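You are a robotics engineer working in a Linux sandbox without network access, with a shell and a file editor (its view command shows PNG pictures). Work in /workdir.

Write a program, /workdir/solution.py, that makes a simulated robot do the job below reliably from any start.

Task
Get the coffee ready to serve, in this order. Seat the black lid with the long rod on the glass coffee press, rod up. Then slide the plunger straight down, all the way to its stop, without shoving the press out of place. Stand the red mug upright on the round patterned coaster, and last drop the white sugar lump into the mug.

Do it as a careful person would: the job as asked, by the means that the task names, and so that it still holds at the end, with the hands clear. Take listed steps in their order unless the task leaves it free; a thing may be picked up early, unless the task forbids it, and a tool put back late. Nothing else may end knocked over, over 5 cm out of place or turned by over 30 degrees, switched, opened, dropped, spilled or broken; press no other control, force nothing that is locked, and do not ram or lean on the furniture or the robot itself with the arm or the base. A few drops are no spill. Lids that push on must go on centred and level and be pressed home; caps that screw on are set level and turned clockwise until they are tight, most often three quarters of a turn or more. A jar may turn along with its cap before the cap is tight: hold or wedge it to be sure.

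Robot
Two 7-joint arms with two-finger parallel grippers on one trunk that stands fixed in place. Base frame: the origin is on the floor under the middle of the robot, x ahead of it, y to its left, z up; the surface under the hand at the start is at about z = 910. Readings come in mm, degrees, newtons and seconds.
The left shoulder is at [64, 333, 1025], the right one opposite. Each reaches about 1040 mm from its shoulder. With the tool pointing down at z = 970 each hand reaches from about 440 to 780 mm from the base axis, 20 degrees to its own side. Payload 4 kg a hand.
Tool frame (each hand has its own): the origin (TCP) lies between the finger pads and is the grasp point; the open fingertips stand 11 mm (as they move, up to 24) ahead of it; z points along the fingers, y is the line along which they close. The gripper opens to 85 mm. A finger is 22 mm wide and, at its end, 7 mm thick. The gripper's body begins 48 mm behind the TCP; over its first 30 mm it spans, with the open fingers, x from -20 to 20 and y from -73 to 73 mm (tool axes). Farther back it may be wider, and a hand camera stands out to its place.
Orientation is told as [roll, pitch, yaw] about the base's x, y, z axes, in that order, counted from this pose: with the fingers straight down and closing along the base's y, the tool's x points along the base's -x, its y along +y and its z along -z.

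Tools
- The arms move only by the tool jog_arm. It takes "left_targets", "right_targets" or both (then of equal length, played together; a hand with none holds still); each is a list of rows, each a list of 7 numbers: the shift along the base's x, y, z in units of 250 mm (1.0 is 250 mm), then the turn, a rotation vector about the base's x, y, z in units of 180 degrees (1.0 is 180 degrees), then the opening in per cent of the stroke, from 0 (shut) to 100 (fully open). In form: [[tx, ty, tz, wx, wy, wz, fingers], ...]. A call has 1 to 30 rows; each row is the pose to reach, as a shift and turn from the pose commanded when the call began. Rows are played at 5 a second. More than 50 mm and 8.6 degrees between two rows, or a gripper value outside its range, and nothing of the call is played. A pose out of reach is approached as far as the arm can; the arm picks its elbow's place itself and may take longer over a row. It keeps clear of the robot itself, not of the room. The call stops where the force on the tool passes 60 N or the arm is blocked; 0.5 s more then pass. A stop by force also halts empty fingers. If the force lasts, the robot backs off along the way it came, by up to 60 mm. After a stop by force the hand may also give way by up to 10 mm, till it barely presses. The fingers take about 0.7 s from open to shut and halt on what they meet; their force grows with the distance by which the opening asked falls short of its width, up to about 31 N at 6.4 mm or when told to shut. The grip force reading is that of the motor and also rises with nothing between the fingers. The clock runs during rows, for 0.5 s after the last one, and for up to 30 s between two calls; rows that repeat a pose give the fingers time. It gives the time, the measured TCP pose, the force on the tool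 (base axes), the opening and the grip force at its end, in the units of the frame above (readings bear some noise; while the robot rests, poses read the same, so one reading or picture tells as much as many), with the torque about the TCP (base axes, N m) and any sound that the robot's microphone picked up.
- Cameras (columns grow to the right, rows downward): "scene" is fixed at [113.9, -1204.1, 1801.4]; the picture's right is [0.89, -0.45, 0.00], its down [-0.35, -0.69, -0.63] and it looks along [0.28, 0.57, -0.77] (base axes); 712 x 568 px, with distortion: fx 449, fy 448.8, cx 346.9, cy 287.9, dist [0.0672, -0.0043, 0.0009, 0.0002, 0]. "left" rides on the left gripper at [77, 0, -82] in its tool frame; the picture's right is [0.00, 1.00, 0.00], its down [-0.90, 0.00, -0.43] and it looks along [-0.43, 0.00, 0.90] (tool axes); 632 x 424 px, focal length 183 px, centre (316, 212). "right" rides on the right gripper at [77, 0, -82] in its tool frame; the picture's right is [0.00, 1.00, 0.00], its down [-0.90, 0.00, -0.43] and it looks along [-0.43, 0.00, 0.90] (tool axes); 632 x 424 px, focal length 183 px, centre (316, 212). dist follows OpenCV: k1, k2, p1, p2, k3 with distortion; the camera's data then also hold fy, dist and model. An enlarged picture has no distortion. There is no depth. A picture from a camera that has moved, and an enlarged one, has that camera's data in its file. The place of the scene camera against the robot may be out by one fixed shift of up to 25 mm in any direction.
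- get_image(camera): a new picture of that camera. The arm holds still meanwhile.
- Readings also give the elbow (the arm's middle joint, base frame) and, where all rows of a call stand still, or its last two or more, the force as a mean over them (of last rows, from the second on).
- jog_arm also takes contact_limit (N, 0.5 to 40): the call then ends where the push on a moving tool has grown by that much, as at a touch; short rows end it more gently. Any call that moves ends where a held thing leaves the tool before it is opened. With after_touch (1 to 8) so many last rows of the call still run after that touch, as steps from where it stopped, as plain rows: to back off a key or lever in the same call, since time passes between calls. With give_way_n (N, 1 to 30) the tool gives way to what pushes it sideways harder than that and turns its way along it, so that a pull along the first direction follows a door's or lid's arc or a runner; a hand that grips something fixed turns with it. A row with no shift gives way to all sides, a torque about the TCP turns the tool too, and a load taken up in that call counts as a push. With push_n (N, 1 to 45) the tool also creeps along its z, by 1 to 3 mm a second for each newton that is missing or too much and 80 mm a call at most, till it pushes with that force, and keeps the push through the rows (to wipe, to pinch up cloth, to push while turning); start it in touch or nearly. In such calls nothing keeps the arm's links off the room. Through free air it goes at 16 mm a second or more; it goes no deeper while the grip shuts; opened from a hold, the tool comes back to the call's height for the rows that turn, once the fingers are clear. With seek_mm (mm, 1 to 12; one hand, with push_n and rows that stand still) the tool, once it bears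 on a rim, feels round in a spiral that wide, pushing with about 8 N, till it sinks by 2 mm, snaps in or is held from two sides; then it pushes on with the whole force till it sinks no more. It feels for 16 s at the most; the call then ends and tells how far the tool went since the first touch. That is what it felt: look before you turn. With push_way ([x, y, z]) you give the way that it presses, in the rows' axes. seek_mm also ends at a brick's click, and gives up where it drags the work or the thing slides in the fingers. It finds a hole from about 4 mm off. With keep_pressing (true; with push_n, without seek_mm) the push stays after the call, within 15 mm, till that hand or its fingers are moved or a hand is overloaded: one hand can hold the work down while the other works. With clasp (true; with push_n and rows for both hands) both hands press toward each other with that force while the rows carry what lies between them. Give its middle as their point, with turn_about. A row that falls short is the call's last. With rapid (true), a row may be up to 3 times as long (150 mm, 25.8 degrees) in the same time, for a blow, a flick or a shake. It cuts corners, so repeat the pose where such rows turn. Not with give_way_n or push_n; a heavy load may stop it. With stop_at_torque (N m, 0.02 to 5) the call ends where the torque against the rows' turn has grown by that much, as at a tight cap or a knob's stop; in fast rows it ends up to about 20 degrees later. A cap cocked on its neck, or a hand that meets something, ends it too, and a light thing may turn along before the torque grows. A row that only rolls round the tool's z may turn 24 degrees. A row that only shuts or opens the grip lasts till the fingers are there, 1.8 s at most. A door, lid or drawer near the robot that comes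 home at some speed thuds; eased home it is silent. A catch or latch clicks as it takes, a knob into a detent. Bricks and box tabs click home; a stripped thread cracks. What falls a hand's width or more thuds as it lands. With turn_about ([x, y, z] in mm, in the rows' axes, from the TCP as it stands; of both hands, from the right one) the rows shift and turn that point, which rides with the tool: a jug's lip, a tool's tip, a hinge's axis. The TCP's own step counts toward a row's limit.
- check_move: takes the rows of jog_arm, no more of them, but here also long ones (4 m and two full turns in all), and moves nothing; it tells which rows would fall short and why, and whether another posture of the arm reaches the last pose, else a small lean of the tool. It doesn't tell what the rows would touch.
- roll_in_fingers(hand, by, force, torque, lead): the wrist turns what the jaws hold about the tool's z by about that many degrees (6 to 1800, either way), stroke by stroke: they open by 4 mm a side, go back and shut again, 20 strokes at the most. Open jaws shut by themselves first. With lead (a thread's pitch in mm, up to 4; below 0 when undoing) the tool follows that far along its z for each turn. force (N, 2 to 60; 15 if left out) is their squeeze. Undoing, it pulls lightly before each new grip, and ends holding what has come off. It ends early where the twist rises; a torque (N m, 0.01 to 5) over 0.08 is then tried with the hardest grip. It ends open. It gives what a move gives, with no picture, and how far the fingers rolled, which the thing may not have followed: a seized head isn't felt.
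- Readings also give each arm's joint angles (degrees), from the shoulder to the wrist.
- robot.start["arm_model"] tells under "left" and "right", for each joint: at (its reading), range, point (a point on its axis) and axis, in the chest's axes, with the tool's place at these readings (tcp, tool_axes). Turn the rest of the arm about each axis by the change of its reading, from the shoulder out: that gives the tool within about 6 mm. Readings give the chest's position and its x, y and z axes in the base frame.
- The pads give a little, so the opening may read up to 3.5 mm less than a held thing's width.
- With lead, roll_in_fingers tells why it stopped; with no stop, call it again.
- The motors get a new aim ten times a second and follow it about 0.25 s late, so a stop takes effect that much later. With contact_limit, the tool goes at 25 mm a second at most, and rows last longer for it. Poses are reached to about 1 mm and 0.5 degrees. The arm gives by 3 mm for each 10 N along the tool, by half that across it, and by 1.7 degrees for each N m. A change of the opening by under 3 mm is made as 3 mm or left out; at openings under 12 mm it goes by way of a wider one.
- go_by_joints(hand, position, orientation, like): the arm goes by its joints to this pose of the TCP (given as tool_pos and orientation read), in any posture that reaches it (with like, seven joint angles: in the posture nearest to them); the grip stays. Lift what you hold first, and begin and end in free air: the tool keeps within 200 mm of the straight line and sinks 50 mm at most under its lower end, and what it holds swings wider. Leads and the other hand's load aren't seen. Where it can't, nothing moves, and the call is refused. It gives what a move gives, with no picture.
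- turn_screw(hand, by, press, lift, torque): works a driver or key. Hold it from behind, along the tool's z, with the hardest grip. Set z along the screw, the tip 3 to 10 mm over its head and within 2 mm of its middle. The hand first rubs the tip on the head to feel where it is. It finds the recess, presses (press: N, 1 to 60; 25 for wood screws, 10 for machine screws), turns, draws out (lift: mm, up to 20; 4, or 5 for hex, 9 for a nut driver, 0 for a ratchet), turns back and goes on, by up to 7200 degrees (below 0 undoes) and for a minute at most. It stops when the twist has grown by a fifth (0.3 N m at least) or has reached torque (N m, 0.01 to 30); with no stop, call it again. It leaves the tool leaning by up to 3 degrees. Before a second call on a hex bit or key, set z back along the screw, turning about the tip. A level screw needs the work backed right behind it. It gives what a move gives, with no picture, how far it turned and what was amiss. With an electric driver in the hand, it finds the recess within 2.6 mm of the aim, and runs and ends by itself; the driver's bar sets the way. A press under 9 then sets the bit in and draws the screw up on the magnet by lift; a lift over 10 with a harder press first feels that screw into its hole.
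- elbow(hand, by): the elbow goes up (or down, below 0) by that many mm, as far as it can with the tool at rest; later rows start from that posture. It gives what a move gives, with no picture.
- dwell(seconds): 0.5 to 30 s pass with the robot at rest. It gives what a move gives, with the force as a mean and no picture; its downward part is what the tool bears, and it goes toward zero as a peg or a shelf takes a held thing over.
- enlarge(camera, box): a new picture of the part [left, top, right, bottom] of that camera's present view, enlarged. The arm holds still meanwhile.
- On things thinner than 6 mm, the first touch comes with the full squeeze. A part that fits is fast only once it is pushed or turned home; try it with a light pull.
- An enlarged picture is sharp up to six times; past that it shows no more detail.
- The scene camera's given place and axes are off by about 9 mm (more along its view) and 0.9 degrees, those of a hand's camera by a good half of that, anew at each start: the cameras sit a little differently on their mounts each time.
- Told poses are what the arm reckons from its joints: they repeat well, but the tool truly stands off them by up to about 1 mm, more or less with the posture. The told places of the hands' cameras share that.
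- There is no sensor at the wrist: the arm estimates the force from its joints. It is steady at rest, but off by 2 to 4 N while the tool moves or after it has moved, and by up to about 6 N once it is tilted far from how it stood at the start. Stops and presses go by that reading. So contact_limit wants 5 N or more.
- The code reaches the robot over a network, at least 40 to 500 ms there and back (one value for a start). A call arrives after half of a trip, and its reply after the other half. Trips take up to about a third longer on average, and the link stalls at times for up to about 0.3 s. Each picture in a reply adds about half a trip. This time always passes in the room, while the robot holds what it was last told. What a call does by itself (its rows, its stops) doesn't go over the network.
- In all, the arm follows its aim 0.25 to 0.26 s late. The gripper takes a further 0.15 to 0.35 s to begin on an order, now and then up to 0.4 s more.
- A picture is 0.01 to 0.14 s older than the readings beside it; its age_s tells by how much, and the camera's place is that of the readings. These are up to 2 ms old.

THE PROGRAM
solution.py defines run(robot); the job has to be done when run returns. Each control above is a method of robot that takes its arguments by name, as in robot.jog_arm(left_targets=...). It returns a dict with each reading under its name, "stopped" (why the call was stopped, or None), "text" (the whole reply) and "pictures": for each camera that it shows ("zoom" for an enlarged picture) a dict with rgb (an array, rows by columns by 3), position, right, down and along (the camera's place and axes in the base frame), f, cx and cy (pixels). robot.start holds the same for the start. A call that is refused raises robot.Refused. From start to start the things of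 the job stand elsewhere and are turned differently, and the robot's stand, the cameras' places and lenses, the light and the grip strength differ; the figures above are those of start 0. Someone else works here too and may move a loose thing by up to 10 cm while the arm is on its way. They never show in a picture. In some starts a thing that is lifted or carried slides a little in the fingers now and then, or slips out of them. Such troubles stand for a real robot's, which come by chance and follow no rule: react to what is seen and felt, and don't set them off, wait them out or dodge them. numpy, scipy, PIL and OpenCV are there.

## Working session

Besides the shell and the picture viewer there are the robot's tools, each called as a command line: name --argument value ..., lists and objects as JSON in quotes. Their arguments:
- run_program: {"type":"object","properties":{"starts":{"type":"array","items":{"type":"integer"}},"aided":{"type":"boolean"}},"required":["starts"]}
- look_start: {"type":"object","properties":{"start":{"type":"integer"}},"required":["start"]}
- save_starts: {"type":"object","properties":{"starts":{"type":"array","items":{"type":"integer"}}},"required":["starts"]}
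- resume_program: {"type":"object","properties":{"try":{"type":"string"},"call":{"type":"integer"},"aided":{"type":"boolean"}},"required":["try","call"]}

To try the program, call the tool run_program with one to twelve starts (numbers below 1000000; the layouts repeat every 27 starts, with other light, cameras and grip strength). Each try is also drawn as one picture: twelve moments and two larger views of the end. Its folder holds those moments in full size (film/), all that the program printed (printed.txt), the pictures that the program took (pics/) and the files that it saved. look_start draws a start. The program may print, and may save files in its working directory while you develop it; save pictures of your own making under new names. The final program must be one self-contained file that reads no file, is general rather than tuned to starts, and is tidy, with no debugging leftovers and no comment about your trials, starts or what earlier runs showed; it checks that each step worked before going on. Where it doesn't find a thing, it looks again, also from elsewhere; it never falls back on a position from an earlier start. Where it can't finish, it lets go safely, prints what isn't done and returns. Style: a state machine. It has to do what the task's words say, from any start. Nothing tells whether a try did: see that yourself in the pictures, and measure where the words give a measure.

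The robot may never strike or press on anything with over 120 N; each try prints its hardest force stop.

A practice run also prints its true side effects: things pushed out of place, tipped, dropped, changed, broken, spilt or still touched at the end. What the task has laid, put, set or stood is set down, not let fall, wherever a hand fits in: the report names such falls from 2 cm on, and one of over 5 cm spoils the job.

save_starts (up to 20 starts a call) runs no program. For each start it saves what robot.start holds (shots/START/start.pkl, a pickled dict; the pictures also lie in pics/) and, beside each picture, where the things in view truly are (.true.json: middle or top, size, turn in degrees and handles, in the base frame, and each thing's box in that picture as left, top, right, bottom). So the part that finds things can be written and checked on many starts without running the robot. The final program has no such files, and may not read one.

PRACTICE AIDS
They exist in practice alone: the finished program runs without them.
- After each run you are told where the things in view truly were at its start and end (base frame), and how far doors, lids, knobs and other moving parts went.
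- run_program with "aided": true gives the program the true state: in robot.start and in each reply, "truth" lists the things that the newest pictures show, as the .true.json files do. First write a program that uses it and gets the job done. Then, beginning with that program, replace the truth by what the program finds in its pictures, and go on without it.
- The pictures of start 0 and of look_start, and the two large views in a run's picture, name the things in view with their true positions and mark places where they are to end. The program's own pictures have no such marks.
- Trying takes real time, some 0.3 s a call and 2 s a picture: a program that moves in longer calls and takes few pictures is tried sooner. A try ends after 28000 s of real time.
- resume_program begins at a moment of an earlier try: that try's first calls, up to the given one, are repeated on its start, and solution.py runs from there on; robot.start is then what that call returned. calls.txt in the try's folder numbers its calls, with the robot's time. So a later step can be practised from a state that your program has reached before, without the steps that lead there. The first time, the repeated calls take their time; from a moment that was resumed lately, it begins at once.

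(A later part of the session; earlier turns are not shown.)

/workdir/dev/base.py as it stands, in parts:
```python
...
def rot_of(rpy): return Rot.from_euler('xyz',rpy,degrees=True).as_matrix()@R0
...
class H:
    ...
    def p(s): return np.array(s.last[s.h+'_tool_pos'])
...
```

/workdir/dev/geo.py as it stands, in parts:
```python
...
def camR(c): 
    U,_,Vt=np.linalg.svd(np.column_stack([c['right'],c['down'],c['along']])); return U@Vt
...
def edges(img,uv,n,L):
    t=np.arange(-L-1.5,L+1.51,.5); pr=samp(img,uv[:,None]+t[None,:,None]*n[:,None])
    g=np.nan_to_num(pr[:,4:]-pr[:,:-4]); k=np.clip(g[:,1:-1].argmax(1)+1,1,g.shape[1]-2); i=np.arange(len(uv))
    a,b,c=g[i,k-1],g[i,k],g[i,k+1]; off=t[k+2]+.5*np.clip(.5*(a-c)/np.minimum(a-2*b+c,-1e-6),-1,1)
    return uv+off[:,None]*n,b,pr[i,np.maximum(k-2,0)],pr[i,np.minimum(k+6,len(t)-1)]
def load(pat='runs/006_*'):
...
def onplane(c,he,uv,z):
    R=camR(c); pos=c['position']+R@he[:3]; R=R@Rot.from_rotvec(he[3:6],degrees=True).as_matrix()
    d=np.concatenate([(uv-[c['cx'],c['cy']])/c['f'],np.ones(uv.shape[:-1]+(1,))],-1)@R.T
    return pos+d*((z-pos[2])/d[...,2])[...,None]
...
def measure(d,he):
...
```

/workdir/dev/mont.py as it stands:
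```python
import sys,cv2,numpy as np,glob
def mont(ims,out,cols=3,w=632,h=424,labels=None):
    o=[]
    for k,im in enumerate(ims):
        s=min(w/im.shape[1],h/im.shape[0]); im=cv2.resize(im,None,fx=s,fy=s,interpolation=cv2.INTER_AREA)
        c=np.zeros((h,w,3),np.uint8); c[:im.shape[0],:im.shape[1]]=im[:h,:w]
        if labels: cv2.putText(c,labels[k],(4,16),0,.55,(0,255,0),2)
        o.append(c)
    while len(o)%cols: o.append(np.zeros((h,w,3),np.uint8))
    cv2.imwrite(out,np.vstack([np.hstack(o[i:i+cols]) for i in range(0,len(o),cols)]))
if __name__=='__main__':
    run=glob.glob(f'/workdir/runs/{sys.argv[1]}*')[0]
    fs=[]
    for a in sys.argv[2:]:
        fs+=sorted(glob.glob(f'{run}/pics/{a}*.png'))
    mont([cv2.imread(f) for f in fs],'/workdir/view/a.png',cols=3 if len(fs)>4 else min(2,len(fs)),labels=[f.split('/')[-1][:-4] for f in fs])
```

```bash
cd /workdir; cat > dev/fing.py <<'E'
import sys,time; sys.path.insert(0,'dev')
from geo import *
from mont import mont
a=np.radians(25.5); M0=np.array([[0,1,0],[-np.cos(a),0,-np.sin(a)],[-np.sin(a),0,np.cos(a)]]).T; P0=np.array([77,0,-81.5])
def pr(x,P,f=182.6):  # x: camera pose offset in the tool frame (t in tool axes, rotvec in cam axes)
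    d=(P-P0-x[:3])@(M0@Rot.from_rotvec(x[3:],degrees=True).as_matrix())
    return np.array([316,212])+f*d[...,:2]/d[...,2:]
def mount(d,he):
    o=[]
    for c in d['rec']:
        if c['f']>200: continue
        R=camR(c); pos=c['position']+R@he[:3]; R=R@Rot.from_rotvec(he[3:6],degrees=True).as_matrix()
        o.append(np.r_[c['R'].T@(pos-c['p'])-P0,Rot.from_matrix(M0.T@c['R'].T@R).as_rotvec(degrees=True)])
    return np.array(o)
def back(x,uv,axis,val):
    r=(M0@Rot.from_rotvec(x[3:],degrees=True).as_matrix())@np.r_[(uv[0]-516.6)/345.7,(uv[1]-22.7)/345.7,1]; o=P0+x[:3]
    return o+r*(val-o[axis])/r[axis]
if __name__=='__main__':
    D=load(); HE=pickle.load(open('dev/he.pkl','rb')); HS=pickle.load(open('dev/he_sfm.pkl','rb'))
    for d in D:
        m=mount(d,np.zeros(6)); print(d['name'],m.mean(0),m.std(0),'->',mount(d,HE[d['name']]).mean(0))
    x=mount(D[0],HE['start1']).mean(0)
    for uv,ax,v in[((361,99),0,11),((383,99),0,11),((390,148),1,-42.6),((388,155),1,-42.6),((340,260),1,-42.6),((425,328),2,-63),((470,328),2,-63),((522,344),2,-63),((120,250),0,13.5),((0,370),0,13.5),((325,280),0,-13),((357,385),0,-19)]:
        print(uv,back(x,uv,ax,v))
    ims=[]
    for d in D:
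        L=np.max([c['lum'] for c in d['rec'] if c['f']<200 and c['tag']!='shut'],0)
        ims.append(cv2.cvtColor((L[200:]**.7*255).astype('u1'),cv2.COLOR_GRAY2BGR))
    mont(ims,'view/a.png',cols=2,w=948,h=336)
E
python3 dev/fing.py
```

```text
start1 [-0.83  0.4   0.12 -0.08 -0.11 -0.01] [0.17 0.25 0.14 0.04 0.04 0.04] -> [ 0.21 -0.1   4.16  0.2   0.07 -0.18]
start10 [ 0.48  0.07  0.15  0.05  0.02 -0.07] [0.39 0.44 0.32 0.05 0.05 0.05] -> [-4.29  4.24 -2.79  0.33 -0.49  0.06]
start11 [-0.67  0.04 -0.49  0.05 -0.   -0.09] [0.17 0.52 0.16 0.03 0.03 0.05] -> [ 4.48  2.14  1.01  0.07  0.85 -0.56]
start15 [ 0.15  0.56  1.1  -0.03  0.    0.02] [0.23 0.36 0.45 0.05 0.03 0.06] -> [-2.65 -2.03  8.22 -0.07 -0.37  0.07]
start19 [-0.94  0.3   0.19  0.07 -0.03  0.  ] [0.27 0.22 0.24 0.04 0.03 0.03] -> [ 0.46  0.61  5.14 -0.53  0.13 -0.26]
start2 [0.59 0.66 0.1  0.12 0.06 0.05] [0.44 0.24 0.43 0.05 0.06 0.04] -> [-1.66 -2.88  1.47  0.12 -0.19 -0.37]
start25 [ 0.52  0.17 -0.01  0.02  0.07  0.03] [0.29 0.4  0.27 0.08 0.04 0.04] -> [ 1.99 -4.79 -0.24  0.47  0.51  0.22]
start4 [-0.8   0.77  0.63 -0.05  0.02  0.01] [0.29 0.17 0.17 0.04 0.03 0.04] -> [-0.8  -0.49 -1.33  0.05 -0.39  0.33]
(361, 99) [ 11.   -47.33   7.97]
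(383, 99) [ 11.   -40.64   8.  ]
(390, 148) [-11.11 -42.6   10.15]
(388, 155) [-11.85 -42.6    7.8 ]
(340, 260) [-10.69 -42.6  -26.21]
(425, 328) [ 43.81  -7.21 -63.  ]
(470, 328) [ 43.82  -3.66 -63.  ]
(522, 344) [ 41.35   0.46 -63.  ]
(120, 250) [ 13.5  -71.16 -38.65]
(0, 370) [ 13.5  -70.91 -54.79]
(325, 280) [-13.   -45.18 -29.38]
(357, 385) [-19.   -32.06 -45.46]
```

View /workdir/view/a.png

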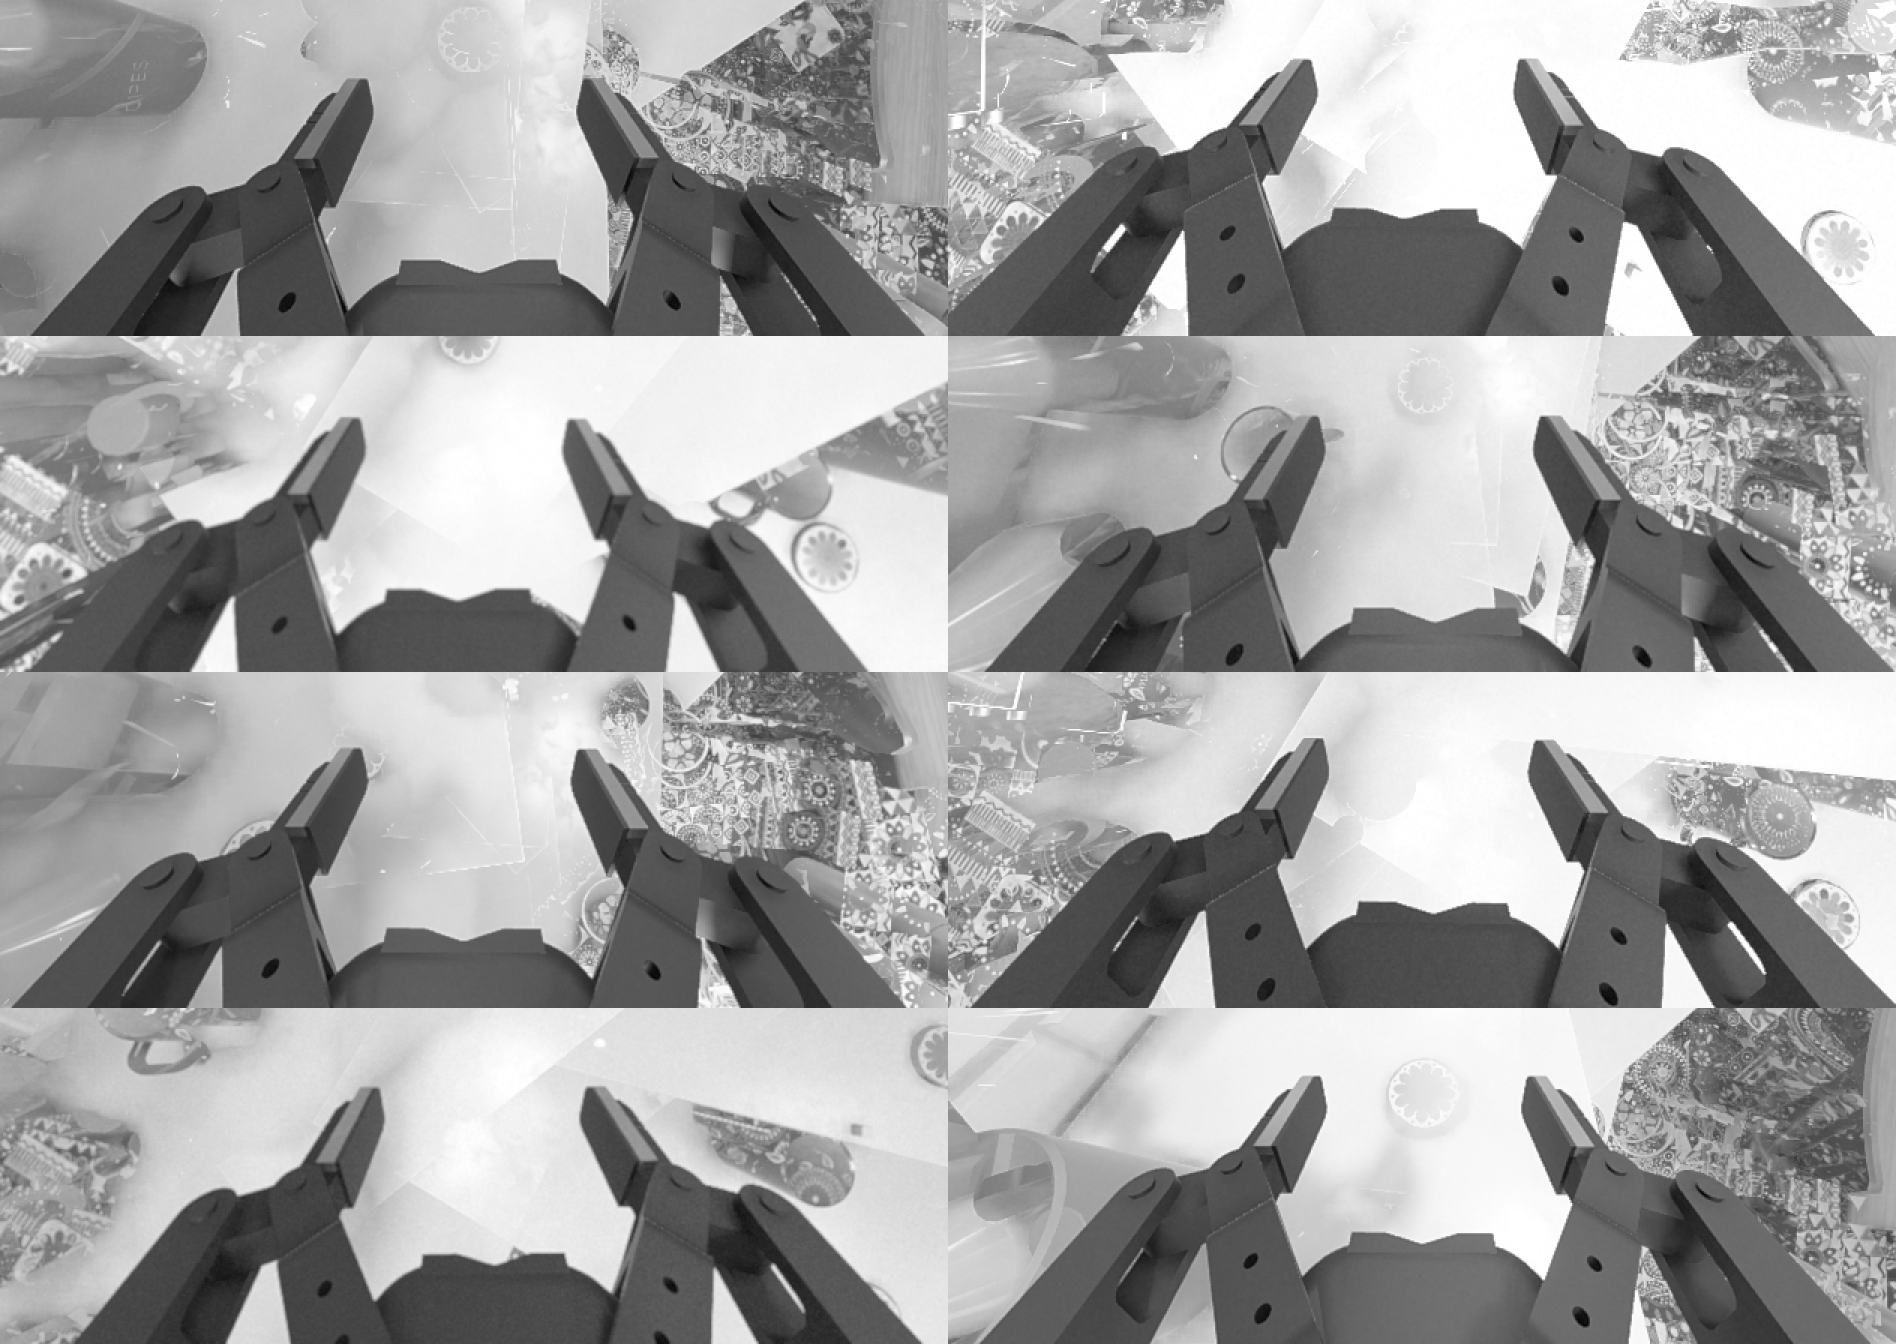

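```bash
cd /workdir; cat > dev/fing2.py <<'E'
import sys,time; sys.path.insert(0,'dev')
from fing import *
D=load(); HE=pickle.load(open('dev/he.pkl','rb')); HS=pickle.load(open('dev/he_sfm.pkl','rb'))
X=np.array([mount(d,HE[d['name']]).mean(0) for d in D]); XS=np.array([mount(d,HS[d['name']]).mean(0) for d in D])
Ls=[np.max([c['lum'] for c in d['rec'] if c['f']<200 and c['tag']!='shut'],0) for d in D]
x=X[0]+[0,0,0,0,0,0]; 
# segments run with the bright side on their left (picture), left half of the gripper
S=np.array([[[11,-48.5,11],[11,-43.5,11]],[[8,-42.6,11],[-8,-42.6,11]],[[-11,-42.6,6],[-11,-42.6,-22]],
  [back(x,(430,328),2,-50),back(x,(464,328),2,-50)],[back(x,(478,330.5),2,-50),back(x,(514,341.5),2,-50)],
  [back(x,(10,360),0,13.5),back(x,(105,265),0,13.5)],[back(x,(356,104),0,11)*0+[11,-49.5,2],[11,-49.5,9]],
  [back(x,(380,372),2,-56),back(x,(408,352),2,-56)]])[:6]
n=8; tt=np.linspace(0,1,n)[:,None]
def pts(S):
    S=np.concatenate([S,S[:,::-1]*[1,-1,1]]); return S[:,None,0]*(1-tt)+S[:,None,1]*tt
def geom(x,S):
    uv=pr(x,pts(S)); t=uv[:,-1]-uv[:,0]; t/=np.linalg.norm(t,axis=1)[:,None]
    return uv.reshape(-1,2),np.repeat(np.stack([t[:,1],-t[:,0]],-1),n,0)
def meas(L,x,S,w):
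    uv,nn=geom(x,S); e,g,_,_=edges(L,uv,nn,w); return e,(g>.08)*1.
Xc=X.copy(); S0=S.copy()
for w in(6,5,3,2,1.5,1.5):
    Ms=[meas(L,x,S,w) for L,x in zip(Ls,Xc)]
    def res(p):
        Xs=p[:48].reshape(8,6); S=p[48:].reshape(-1,2,3); r=[]
        for x,(e,ok) in zip(Xs,Ms):
            uv,nn=geom(x,S); r.append(((e-uv)*nn).sum(1)*ok/.3)
        sig=np.ones(S.shape)*8; sig[:3]=.5
        r+=[((Xs-X)[:,:3]/1.5).ravel(),((Xs-XS)[:,3:]/.1).ravel(),((S-S0)/sig).ravel()]
        return np.concatenate(r)
    f=least_squares(res,np.r_[Xc.ravel(),S.ravel()],loss='soft_l1'); Xc=f.x[:48].reshape(8,6); S=f.x[48:].reshape(-1,2,3)
    print(w,np.median(abs(f.fun[:8*len(S)*2*n]))*.3)
print(S.reshape(-1,6)); print(np.c_[Xc-X,(Xc-XS)[:,3:]])
print((f.fun[:8*len(S)*2*n]*.3).reshape(8,-1,n).mean(2))
pickle.dump(S,open('dev/S.pkl','wb'))
print('finger only')
for d,L,x0,xs in zip(D,Ls,Xc,XS):
    x=x0.copy()
    for w in(2,1.5):
        e,ok=meas(L,x,S,w)
        def res(x):
            uv,nn=geom(x,S); return np.r_[((e-uv)*nn).sum(1)*ok/.3,x[:3]/5,x[3:]/.5]
        x=least_squares(res,x,loss='soft_l1').x
    print(d['name'],x,(x-xs)[3:])
    c=d['rec'][0]; m=mount(d,np.zeros(6)).mean(0)
    for xx in(x,x0):
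        he=np.r_[M0.T@(xx[:3]-m[:3]),xx[3:]-m[3:]]
        he2=np.r_[M0.T@(xx[:3]-[0,0,-.5]),xx[3:]]
        for h in(he,he2):
          obs=measure(d,h)
          print('    ',' '.join(f"{nm[:2]}{(onplane(c,h,uv,z)[:2]-d['pos'][nm][:2]).round(1)}" for c,nm,z,uv,_,_ in obs if c['tag'].startswith(nm)))
E
python3 dev/fing2.py; python3 - <<'E'
import sys; sys.path.insert(0,'dev')
from fing import *
from base import rot_of
for s in range(8):
    d=pickle.load(open(f'shots/{s}/start.pkl','rb'))
    print([(rot_of(d[h+'_orientation']).T@(d['pictures'][h]['position']-np.array(d[h+'_tool_pos']))).round(1) for h in('left','right')])
E
```

```text
6 0.11119502469810584
5 0.08504962779576403
3 0.08101464755366102
2 0.08109404626578146
1.5 0.08133325586712108
1.5 0.0826363937723751
[[ 10.6  -48.52  10.13  10.54 -43.53   9.89]
 [  8.   -42.52  11.27  -8.   -42.64  11.15]
 [-10.67 -43.1    6.   -10.87 -43.13 -22.  ]
 [ 10.26 -13.03 -47.32  10.08  -7.93 -47.27]
 [ 10.35  -5.19 -48.13  10.45  -0.17 -49.47]
 [ 12.31 -72.66 -53.83  12.84 -73.67 -41.36]]
[[ 0.24 -1.21  1.2  -0.04  0.28  0.12  0.11  0.05 -0.02]
 [ 0.06 -0.01  0.82  0.05 -0.1   0.04 -0.2  -0.1   0.38]
 [-0.1  -0.23  1.33  0.19 -0.01 -0.11  0.02  0.04  0.02]
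 [ 2.33  0.09 -0.25 -0.05 -0.01  0.07  0.11 -0.01 -0.06]
 [-0.    1.24  0.24  0.28 -0.18 -0.04  0.03 -0.05  0.01]
 [-0.78  0.48 -0.16  0.22 -0.1  -0.07 -0.08 -0.11 -0.08]
 [ 1.64 -0.19  1.74 -0.29  0.11 -0.19 -0.11 -0.01 -0.06]
 [ 0.86  1.19  0.85 -0.06 -0.28 -0.24  0.09 -0.01  0.  ]]
[[-0.02  0.06  0.13  0.01  0.08  0.05  0.04  0.13  0.11 -0.07 -0.03  0.05]
 [-0.05 -0.1   0.04  0.17 -0.05 -0.    0.15 -0.05 -0.09 -0.09  0.02 -0.05]
 [-0.16 -0.05 -0.07 -0.03 -0.04  0.26  0.02 -0.07 -0.29  0.18 -0.06 -0.1 ]
 [-0.03 -0.    0.13 -0.01 -0.03  0.05 -0.04 -0.    0.01  0.06  0.01  0.3 ]
 [-0.1   0.06  0.04 -0.   -0.    0.03  0.04 -0.01  0.01 -0.03  0.04 -0.04]
 [-0.02  0.06  0.15 -0.    0.04  0.09  0.07  0.14 -0.08 -0.24  0.08 -0.04]
 [ 0.01 -0.09  0.04 -0.13  0.01  0.02  0.02 -0.08 -0.22  0.06  0.06 -0.07]
 [-0.04 -0.13 -0.01  0.12 -0.05 -0.01 -0.03 -0.11 -0.03  0.01 -0.02  0.01]]
finger only
start1 [ 0.42 -1.37  5.33  0.2   0.37 -0.07] [ 0.15  0.07 -0.03]
     pr[ 0.7 -0. ] li[ 1.2 -0.4] mu[-0.2  0.5] su[ 0.8 -0.5] co[ 1.4 -0.7]
     pr[ 0.2 -0.7] li[ 0.1 -0.2] mu[-1.1  0.5] su[-0.2 -0.5] co[ 0.4 -0.5]
     pr[ 0.6 -0.1] li[ 1.  -0.4] mu[-0.3  0.6] su[ 0.5 -0.5] co[ 1.2 -0.7]
     pr[ 0.1 -0.8] li[-0.1 -0.1] mu[-1.2  0.6] su[-0.5 -0.5] co[ 0.3 -0.4]
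start10 [-4.19  4.38 -1.91  0.33 -0.65  0.12] [-0.25 -0.17  0.41]
     pr[-1.5  0.3] li[ 0.7 -0. ] mu[1.9 0.2] su[1.  0.3] co[1.6 0.4]
     pr[-0.6  0.8] li[ 1.7 -0.3] mu[ 2.5 -0.5] su[ 1.5 -0.5] co[ 2.1 -0.7]
     pr[-1.3  0.2] li[ 1.  -0.3] mu[ 2.  -0.1] su[ 1.  -0.2] co[ 1.6 -0.1]
     pr[-0.5  0.7] li[ 2.  -0.6] mu[ 2.6 -0.8] su[ 1.5 -1. ] co[ 2.1 -1.1]
start11 [ 4.38  1.91  2.34  0.26  0.84 -0.66] [0.02 0.05 0.02]
     pr[0.9 1.7] li[ 1.9 -0.9] mu[ 1.1 -0.2] su[1.5 0. ] co[ 1.8 -0.8]
     pr[-0.5  2.7] li[ 1.7 -0.7] mu[ 0.8 -0. ] su[1.2 0.3] co[ 1.7 -0.6]
     pr[0.9 1.7] li[ 1.9 -0.9] mu[ 1.1 -0.2] su[1.5 0. ] co[ 1.8 -0.8]
     pr[-0.5  2.8] li[ 1.7 -0.7] mu[0.8 0. ] su[1.2 0.3] co[ 1.7 -0.6]
start15 [-0.33 -1.98  7.93 -0.09 -0.38  0.13] [ 0.13 -0.   -0.08]
     pr[ 1.  -0.9] li[2.3 0.1] mu[ 2.3 -0.6] su[1.8 0.3] co[2.3 0.7]
     pr[ 1.8 -0.8] li[ 2.7 -0.5] mu[ 2.9 -1.1] su[2.3 0. ] co[3.1 0.1]
     pr[ 1. -1.] li[2.1 0.1] mu[ 2.2 -0.6] su[1.5 0.3] co[2.2 0.7]
     pr[ 1.8 -0.8] li[ 2.6 -0.5] mu[ 2.8 -1.1] su[2.3 0. ] co[2.9 0.1]
start19 [ 0.45  1.93  5.36 -0.23 -0.08 -0.29] [ 0.05 -0.09  0.02]
     pr[ 1.5 -0. ] li[ 2.7 -0.1] mu[1.3 0.4] su[ 1.8 -0. ] co[2.1 0.7]
     pr[ 1.4 -0.4] li[ 2.5 -0.2] mu[1.2 0.3] su[ 1.5 -0.3] co[2.1 0.6]
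     pr[ 1.5 -0.1] li[ 2.6 -0.3] mu[1.2 0.3] su[ 1.7 -0.3] co[2.  0.5]
     pr[ 1.4 -0.5] li[ 2.4 -0.3] mu[1.1 0.2] su[ 1.5 -0.3] co[2.1 0.4]
start2 [-2.45 -2.31  1.33  0.33 -0.33 -0.44] [-0.09 -0.15 -0.08]
     pr[-1.3  0.1] li[ 0.4 -0.5] mu[ 0.5 -0.3] su[ 1.2 -0.5] co[ 1.3 -0.6]
     pr[ 1.5 -2.3] li[ 2.1 -1.5] mu[ 1.1 -2. ] su[ 1.5 -2.2] co[ 1.5 -2.6]
     pr[-1.2  0.1] li[ 0.5 -0.7] mu[ 0.5 -0.5] su[ 1.2 -0.8] co[ 1.2 -0.8]
     pr[ 0.4 -0. ] li[ 2.3 -1.6] mu[ 1.1 -2.2] su[ 1.5 -2.5] co[ 1.4 -2.8]
start25 [ 3.64 -4.96  1.52  0.16  0.6   0.03] [-0.13 -0.03 -0.06]
     pr[-1.2  0.2] li[-0.1 -0.9] mu[ 0.8 -0.2] su[-0.2 -0.8] co[-0.7 -1.2]
     pr[-0.3  0.2] li[ 0.8 -1.4] mu[ 1.  -1.1] su[-0.5 -1.8] co[-0.8 -2.3]
     pr[-1.1  0.2] li[ 0.  -0.9] mu[ 0.8 -0.3] su[-0.2 -1. ] co[-0.7 -1.4]
     pr[-0.2  0.2] li[ 1.  -1.4] mu[ 1.1 -1.2] su[-0.5 -2. ] co[-0.8 -2.4]
start4 [ 0.04  0.7  -0.51  0.02 -0.67  0.08] [ 0.11 -0.02 -0.01]
     pr[-0.1 -0.4] li[1.5 0.1] mu[1.5 1.5] su[0.8 0.5] co[1.1 0.8]
     pr[ 0.1 -1.4] li[ 0.9 -0.9] mu[0.8 0.5] su[ 0.5 -0.5] co[ 1.  -0.1]
     pr[-0.2 -0.5] li[1.3 0.1] mu[1.4 1.4] su[0.8 0.5] co[1.  0.8]
     pr[ 0.1 -1.5] li[ 0.7 -1. ] mu[0.7 0.4] su[ 0.3 -0.7] co[ 0.9 -0.1]
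[array([ 75.9,   0.2, -80.6]), array([ 77.8,  -0.6, -81.5])]
[array([ 77.2,  -0.6, -80.9]), array([ 76.8,   0.6, -81.7])]
[array([ 76.8,   1. , -80.6]), array([ 76.4,  -0.8, -81.6])]
[array([ 77.6,   0.1, -80.6]), array([ 76.4,   0.2, -81.7])]
[array([ 76.9,  -0.7, -81.1]), array([ 77.3,   0.7, -81.8])]
[array([ 76.7,   0.6, -80.5]), array([ 77.1,  -0.7, -81.8])]
[array([ 76. ,  -0.3, -80.9]), array([ 77.8,   0.3, -81.9])]
[array([ 77.5,  -0.7, -80.8]), array([ 76.6,   0.9, -81.9])]
```

```bash
cd /workdir
mkdir -p src; cat > src/p1.py <<'E'
"""Get the coffee ready: lid on the press, plunger down, mug on the coaster, sugar in the mug.

Lengths are in mm, angles in degrees and forces in N, in the robot's base frame.
"""
from collections import namedtuple
from itertools import product

import cv2
import numpy as np
from scipy import ndimage
from scipy.optimize import least_squares
from scipy.spatial.transform import Rotation

UP = np.array([0.0, 0.0, 1.0])
COUNTER = 910.0

# Sizes of the things. Heights count from each thing's own base.
LID_RADIUS, LID_BRIM, LID_SKIRT = 49.5, 17.0, 12.0
KNOB_WIDTH, KNOB_MIDDLE, KNOB_TOP, PLUNGER_TRAVEL = 23.5, 179.0, 187.0, 130.0
PRESS_RADIUS, PRESS_HEIGHT = 45.3, 165.0
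MUG_RADIUS, MUG_BORE, MUG_HEIGHT, HANDLE_REACH = 40.0, 36.4, 90.0, 79.0
COASTER_RADIUS, COASTER_HEIGHT = 46.0, 6.0
SUGAR_WIDTH, SUGAR_HEIGHT = 16.0, 12.0

# The arm and the gripper.
UPPER_ARM, FOREARM, HAND = 420.8, 314.3, 309.5
STROKE = 85.0


# ------------------------------------------------------------------ geometry

def unit(angle):
    """Level unit vectors for the given bearings."""
    a = np.radians(angle)
    return np.stack([np.cos(a), np.sin(a), np.zeros_like(a)], -1)


def bearing(vector):
    return np.degrees(np.arctan2(vector[..., 1], vector[..., 0]))


def wrap(angle, period=360.0):
    return (angle + period / 2) % period - period / 2


def at_height(point, z):
    return np.array([point[0], point[1], z], float)


def apart(a, b):
    """Level distance between two places."""
    return float(np.hypot(a[0] - b[0], a[1] - b[1]))


def turn(rotation_vector):
    return Rotation.from_rotvec(rotation_vector, degrees=True).as_matrix()


def tool_axes(heading, tilt):
    """Fingers leaning from straight down toward `heading`, jaws level, camera on top."""
    sin, cos = np.sin(np.radians(tilt)), np.cos(np.radians(tilt))
    x, z = unit(heading) * cos + UP * sin, unit(heading) * sin - UP * cos
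    return np.column_stack([x, np.cross(z, x), z])


FINGERS_DOWN = tool_axes(180.0, 0.0)

E
cat > src/p2.py <<'E'

# ------------------------------------------------------------------ pictures

def sample(image, uv):
    """Image values at pixel coordinates; NaN outside the picture."""
    uv = np.float32(uv - 0.5)
    return cv2.remap(image, uv[..., 0], uv[..., 1], cv2.INTER_LINEAR,
                     borderMode=cv2.BORDER_CONSTANT, borderValue=(np.nan,) * 3)


def rising_edges(image, uv, normals, reach):
    """The steepest rise within `reach` pixels along each normal: its place and its size."""
    steps = np.arange(-reach - 1.5, reach + 1.51, 0.5)
    profile = sample(image, uv[:, None] + steps[:, None] * normals[:, None])
    rise = np.nan_to_num(profile[:, 4:] - profile[:, :-4])
    rows, best = np.arange(len(uv)), rise[:, 1:-1].argmax(1) + 1
    before, peak, after = rise[rows, best - 1], rise[rows, best], rise[rows, best + 1]
    shift = np.clip(0.5 * (before - after) / np.minimum(before - 2 * peak + after, -1e-6), -1, 1)
    return uv + (steps[best + 2] + 0.5 * shift)[:, None] * normals, peak


def ramp(value, low, high):
    return np.clip((value - low) / (high - low), 0, 1)


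class Mount:
    """Where the hand camera sits on the gripper, measured from the gripper's own outline."""

    ORIGIN = np.array([77.0, 0.0, -81.5])
    AXES = turn([0, -25.5, 0]) @ np.array([[0.0, -1, 0], [1, 0, 0], [0, 0, 1]])
    # Straight edges of one half of the open gripper, in the tool frame.
    EDGES = np.array([[[11.81, -72.66, -54.53], [12.34, -73.67, -42.06]],
                      [[10.10, -48.52, 9.43], [10.04, -43.53, 9.19]],
                      [[7.50, -42.52, 10.57], [-8.50, -42.64, 10.45]],
                      [[-11.17, -43.10, 5.30], [-11.37, -43.13, -22.70]],
                      [[9.76, -13.03, -48.02], [9.58, -7.93, -47.97]],
                      [[9.85, -5.19, -48.83], [9.95, -0.17, -50.17]]])

    def __init__(self):
        self.offset = np.zeros(6)
        self.brightest = 0.0

    def pose(self, offset=None):
        offset = self.offset if offset is None else offset
        return self.ORIGIN + offset[:3], self.AXES @ turn(offset[3:])

    def project(self, picture, points, offset=None):
        origin, axes = self.pose(offset)
        local = (points - origin) @ axes
        return [picture["cx"], picture["cy"]] + picture["f"] * local[..., :2] / local[..., 2:]

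    def calibrate(self, picture):
        """Refit with one more picture of the open gripper; returns the share of edges found."""
        self.brightest = np.maximum(self.brightest, np.float32(picture["rgb"]).mean(2) / 255)
        ends = np.concatenate([self.EDGES, self.EDGES[:, ::-1] * [1, -1, 1]])
        points = np.linspace(ends[:, 0], ends[:, 1], 8, axis=1)

        def outline(offset):
            uv = self.project(picture, points, offset)
            along = uv[:, -1] - uv[:, 0]
            normals = along[:, ::-1] * [1, -1] / np.linalg.norm(along, axis=1, keepdims=True)
            return uv.reshape(-1, 2), np.repeat(normals, 8, 0)

        def misfit(offset):
            uv, normals = outline(offset)
            gaps = ((found - uv) * normals).sum(1) * (rise > 0.06)
            return np.r_[gaps / 0.3, offset[:3] / 5, offset[3:] / 0.5]

        shifts = np.array(list(product(np.arange(-15, 15.1, 1.25), repeat=3)))
        uv = self.project(picture, points.reshape(-1, 3) - shifts[:, None], np.zeros(6))
        step = 2.5 * outline(np.zeros(6))[1]
        contrast = sample(self.brightest, uv + step) - sample(self.brightest, uv - step)
        best = np.nan_to_num(contrast).clip(-0.2, 0.2).sum(1).argmax()
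        self.offset = np.r_[shifts[best], 0, 0, 0]
        for reach in (5, 3, 2, 1.5):
            found, rise = rising_edges(self.brightest, *outline(self.offset), reach)
            fit = least_squares(misfit, self.offset, loss="cauchy", f_scale=reach)
            self.offset = fit.x
        return np.mean((rise > 0.06) & (np.abs(fit.fun[:-6]) < 2))

    def hidden(self, picture, opening):
        """Mask of the pixels that the gripper covers."""
        half = np.array([[14, -73, -66], [14, -75, -35], [14, -56, -24], [11, -52, 11],
                         [11, -42, 11], [-11, -42, 11], [-11, -42, -26], [-13, -33, -42],
                         [10, -15, -47]], float)
        half[1:8] += np.array([0, 0.5, 0.15]) * (STROKE - opening)
        uv = self.project(picture, np.concatenate([half, half[::-1] * [1, -1, 1]]))
        mask = np.zeros(picture["rgb"].shape[:2], np.uint8)
        cv2.fillPoly(mask, [np.int32(np.concatenate([uv, uv[[-1, 0]] + [0, 2000]]))], 1)
        return cv2.dilate(mask, np.ones((7, 7), np.uint8)) > 0


class View:
    """One picture with its camera's pose, colours balanced on the white counter."""

    def __init__(self, picture, mount=None, tool=None, opening=STROKE):
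        self.picture, self.mount, self.tool = picture, mount, tool
        self.f, self.centre = picture["f"], np.array([picture["cx"], picture["cy"]])
        rgb = np.float32(picture["rgb"]) / 255
        if np.any(picture.get("dist", 0)):
            lens = np.array([[self.f, 0, self.centre[0]], [0, self.f, self.centre[1]], [0, 0, 1]])
            given = lens.copy()
            given[1, 1] = picture.get("fy", self.f)
            rgb = cv2.undistort(rgb, given, np.array(picture["dist"], float), None, lens)
        self.covered = mount.hidden(picture, opening) if mount else np.zeros(rgb.shape[:2], bool)

        soft = cv2.GaussianBlur(rgb, (0, 0), 1.2)
        grey = soft.mean(2)
        slope = np.hypot(*np.gradient(grey)) / (grey + 0.05)
        plain = (cv2.blur(slope, (9, 9)) < 0.015) & (soft.min(2) > 0.6 * soft.max(2))
        plain &= grey > 0.6 * np.percentile(grey, 97)
        white = np.median(soft[plain] if plain.any() else soft.reshape(-1, 3), 0)
        r, g, b = np.moveaxis(rgb / white, 2, 0)
        self.light = (r + g + b) / 3
        self.red = (r - g) / (r + 0.1)
        self.yellow = (g - b) / (r + 0.1)

        soft /= white
        bare = (soft.mean(2) > 0.45) & (soft.min(2) > 0.8 * soft.max(2)) & (slope < 0.07)
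        bare = cv2.morphologyEx(np.uint8(bare & ~self.covered), cv2.MORPH_OPEN, np.ones((5, 5)))
        labels = ndimage.label(bare)[0]
        areas = np.bincount(labels.ravel(), plain.ravel()) * (np.arange(labels.max() + 1) > 0)
        self.bare = np.float32(areas[labels] > 0.15 * areas.max())

    def pose(self):
        if self.mount is None:
            axes = np.column_stack([self.picture[k] for k in ("right", "down", "along")])
            return np.array(self.picture["position"], float), axes
        (place, axes), (origin, camera) = self.tool, self.mount.pose()
        return place + axes @ origin, axes @ camera

    def project(self, points):
        origin, axes = self.pose()
        local = (points - origin) @ axes
        return self.centre + self.f * local[..., :2] / np.maximum(local[..., 2:], 1e-2)

    def on_plane(self, uv, z):
        origin, axes = self.pose()
        rays = np.insert((uv - self.centre) / self.f, 2, 1.0, -1) @ axes.T
        return origin + rays * (z - origin[2]) / rays[..., 2:]

    def plan(self, image, grid, z):
        """An image as it lies on the level plane z, over a grid; NaN where it is not seen."""
        seen = np.where(self.covered, np.nan, image).astype(np.float32)
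        return sample(seen, self.project(grid.points(z)))


class Grid:
    """Square cells around a place; the first index runs along x, the second along y."""

    def __init__(self, middle, half, cell):
        self.cell = cell
        self.corner = np.array(middle[:2], float) - half
        steps = np.arange(0, 2 * half + cell / 2, cell)
        self.xy = self.corner + np.stack(np.meshgrid(steps, steps, indexing="ij"), -1)

    def points(self, z):
        return np.insert(self.xy, 2, z, -1)

    def distance(self, place):
        return np.linalg.norm(self.xy - place[:2], axis=-1)

    def ring_mean(self, plan, inner, outer):
        """Mean of a plan over a ring around each cell; NaN where most of the ring is unseen."""
        radius = Grid((0, 0), np.ceil(outer / self.cell) * self.cell, self.cell).distance([0, 0])
        kernel = np.float32((radius >= inner) & (radius <= outer))
        total, share = (cv2.filter2D(np.float32(layer), -1, kernel / kernel.sum(),
                                     borderType=cv2.BORDER_CONSTANT)
                        for layer in (np.nan_to_num(plan), np.isfinite(plan)))
        return np.where(share > 0.55, total / np.maximum(share, 0.1), np.nan)

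E
cat > dev/v1.py <<'E'
import sys,time,pickle,json,glob; sys.path.insert(0,'dev')
from mont import mont
exec(open('src/p1.py').read()+open('src/p2.py').read())
np.set_printoptions(precision=2,suppress=True,linewidth=200)
def body(t,off): return np.array(t['centre'])-off*unit(t['yaw'])
def posof(T):
    o={}
    for k,n,off in(('lid','cafetiere lid',0),('press','cafetiere',24.5),('mug','mug',19.5),('coaster','coaster',0),('sugar','sugar lump',0)):
        if T.get(n): o[k]=body(T[n],off); o[k+'_yaw']=T[n]['yaw']
    return o
def scenes(rng=range(40)):
    for s in rng:
        d=pickle.load(open(f'shots/{s}/start.pkl','rb'))
        T={t['name']:t for t in json.load(open(f'shots/{s}/pics/000_scene.true.json'))['things']}
        yield s,View(d['pictures']['scene']),posof(T)
def surveys(verbose=False):
    for r in sorted(glob.glob('runs/006_*')):
        d=pickle.load(open(r+'/rec.pkl','rb')); m=Mount(); V={}
        for c in d['rec']:
            if c['f']<200 and c['tag']!='shut':
                q=m.calibrate(c)
                if verbose and c['tag'] in('hub','press','coaster'): print(r,c['tag'],m.offset,round(q,2))
        for c in d['rec']: V[c['tag']]=View(c,m,(c['p'],c['R']),c['w'])
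        yield r[9:],V,posof(d['T'])
def show(v):
    im=v.picture['rgb'][...,::-1].copy()
    im[v.bare>0]=im[v.bare>0]*[.7,1,.7]; im[v.covered]=im[v.covered]*.6+[90,0,0]
    return im
if __name__=='__main__':
    ims=[]
    for n,V,P in surveys(True): ims.append(show(V['hub']))
    ims+=[show(V['shut'])]
    for s,v,P in scenes([0,1,2,10,11,17]): ims.append(show(v))
    mont(ims,'view/a.png',cols=4,w=480,h=330)
E
python3 dev/v1.py
```

```text
runs/006_start1 hub [-0.19 -1.39  4.32  0.42  0.4  -0.06] 0.77
runs/006_start1 press [-0.23 -1.29  4.27  0.45  0.35 -0.04] 0.82
runs/006_start1 coaster [-0.07 -1.38  4.63  0.19  0.38 -0.07] 0.99
runs/006_start10 hub [-4.92  4.3  -2.88  0.53 -0.57  0.12] 0.56
runs/006_start10 press [-4.71  4.32 -2.69  0.37 -0.63  0.1 ] 0.95
runs/006_start10 coaster [-4.69  4.4  -2.61  0.32 -0.66  0.12] 1.0
runs/006_start11 hub [ 3.28  1.3   0.76  0.97  1.09 -0.94] 0.59
runs/006_start11 press [ 3.87  2.13  1.48  0.3   0.75 -0.64] 0.9
runs/006_start11 coaster [ 3.95  1.92  1.67  0.22  0.84 -0.64] 0.92
runs/006_start15 hub [-0.87 -2.08  7.13 -0.02 -0.33  0.09] 0.72
runs/006_start15 press [-0.89 -2.05  7.15 -0.03 -0.36  0.09] 0.74
runs/006_start15 coaster [-0.81 -2.    7.24 -0.1  -0.37  0.12] 0.98
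runs/006_start19 hub [-3.35  2.24 -8.62 -2.69  1.36  0.16] 0.24
runs/006_start19 press [-0.04  1.78  4.64 -0.26 -0.05 -0.33] 0.77
runs/006_start19 coaster [-0.05  1.93  4.66 -0.23 -0.08 -0.28] 0.97
runs/006_start2 hub [-2.96 -2.3   0.41  0.42 -0.3  -0.37] 0.62
runs/006_start2 press [-3.   -2.15  0.48  0.39 -0.38 -0.42] 0.9
runs/006_start2 coaster [-2.94 -2.31  0.63  0.32 -0.33 -0.43] 0.99
runs/006_start25 hub [ 2.47 -5.04  0.03  0.84  0.61 -0.17] 0.7
runs/006_start25 press [ 3.25 -4.66  0.73  0.15  0.48  0.09] 0.89
runs/006_start25 coaster [ 3.15 -4.97  0.84  0.15  0.61  0.02] 0.99
runs/006_start4 hub [  8.26  -6.55 -11.84  -0.32   3.95  -0.85] 0.36
runs/006_start4 press [-0.47  0.62 -1.32  0.04 -0.68  0.  ] 0.79
runs/006_start4 coaster [-0.46  0.71 -1.21  0.02 -0.67  0.09] 0.96
```

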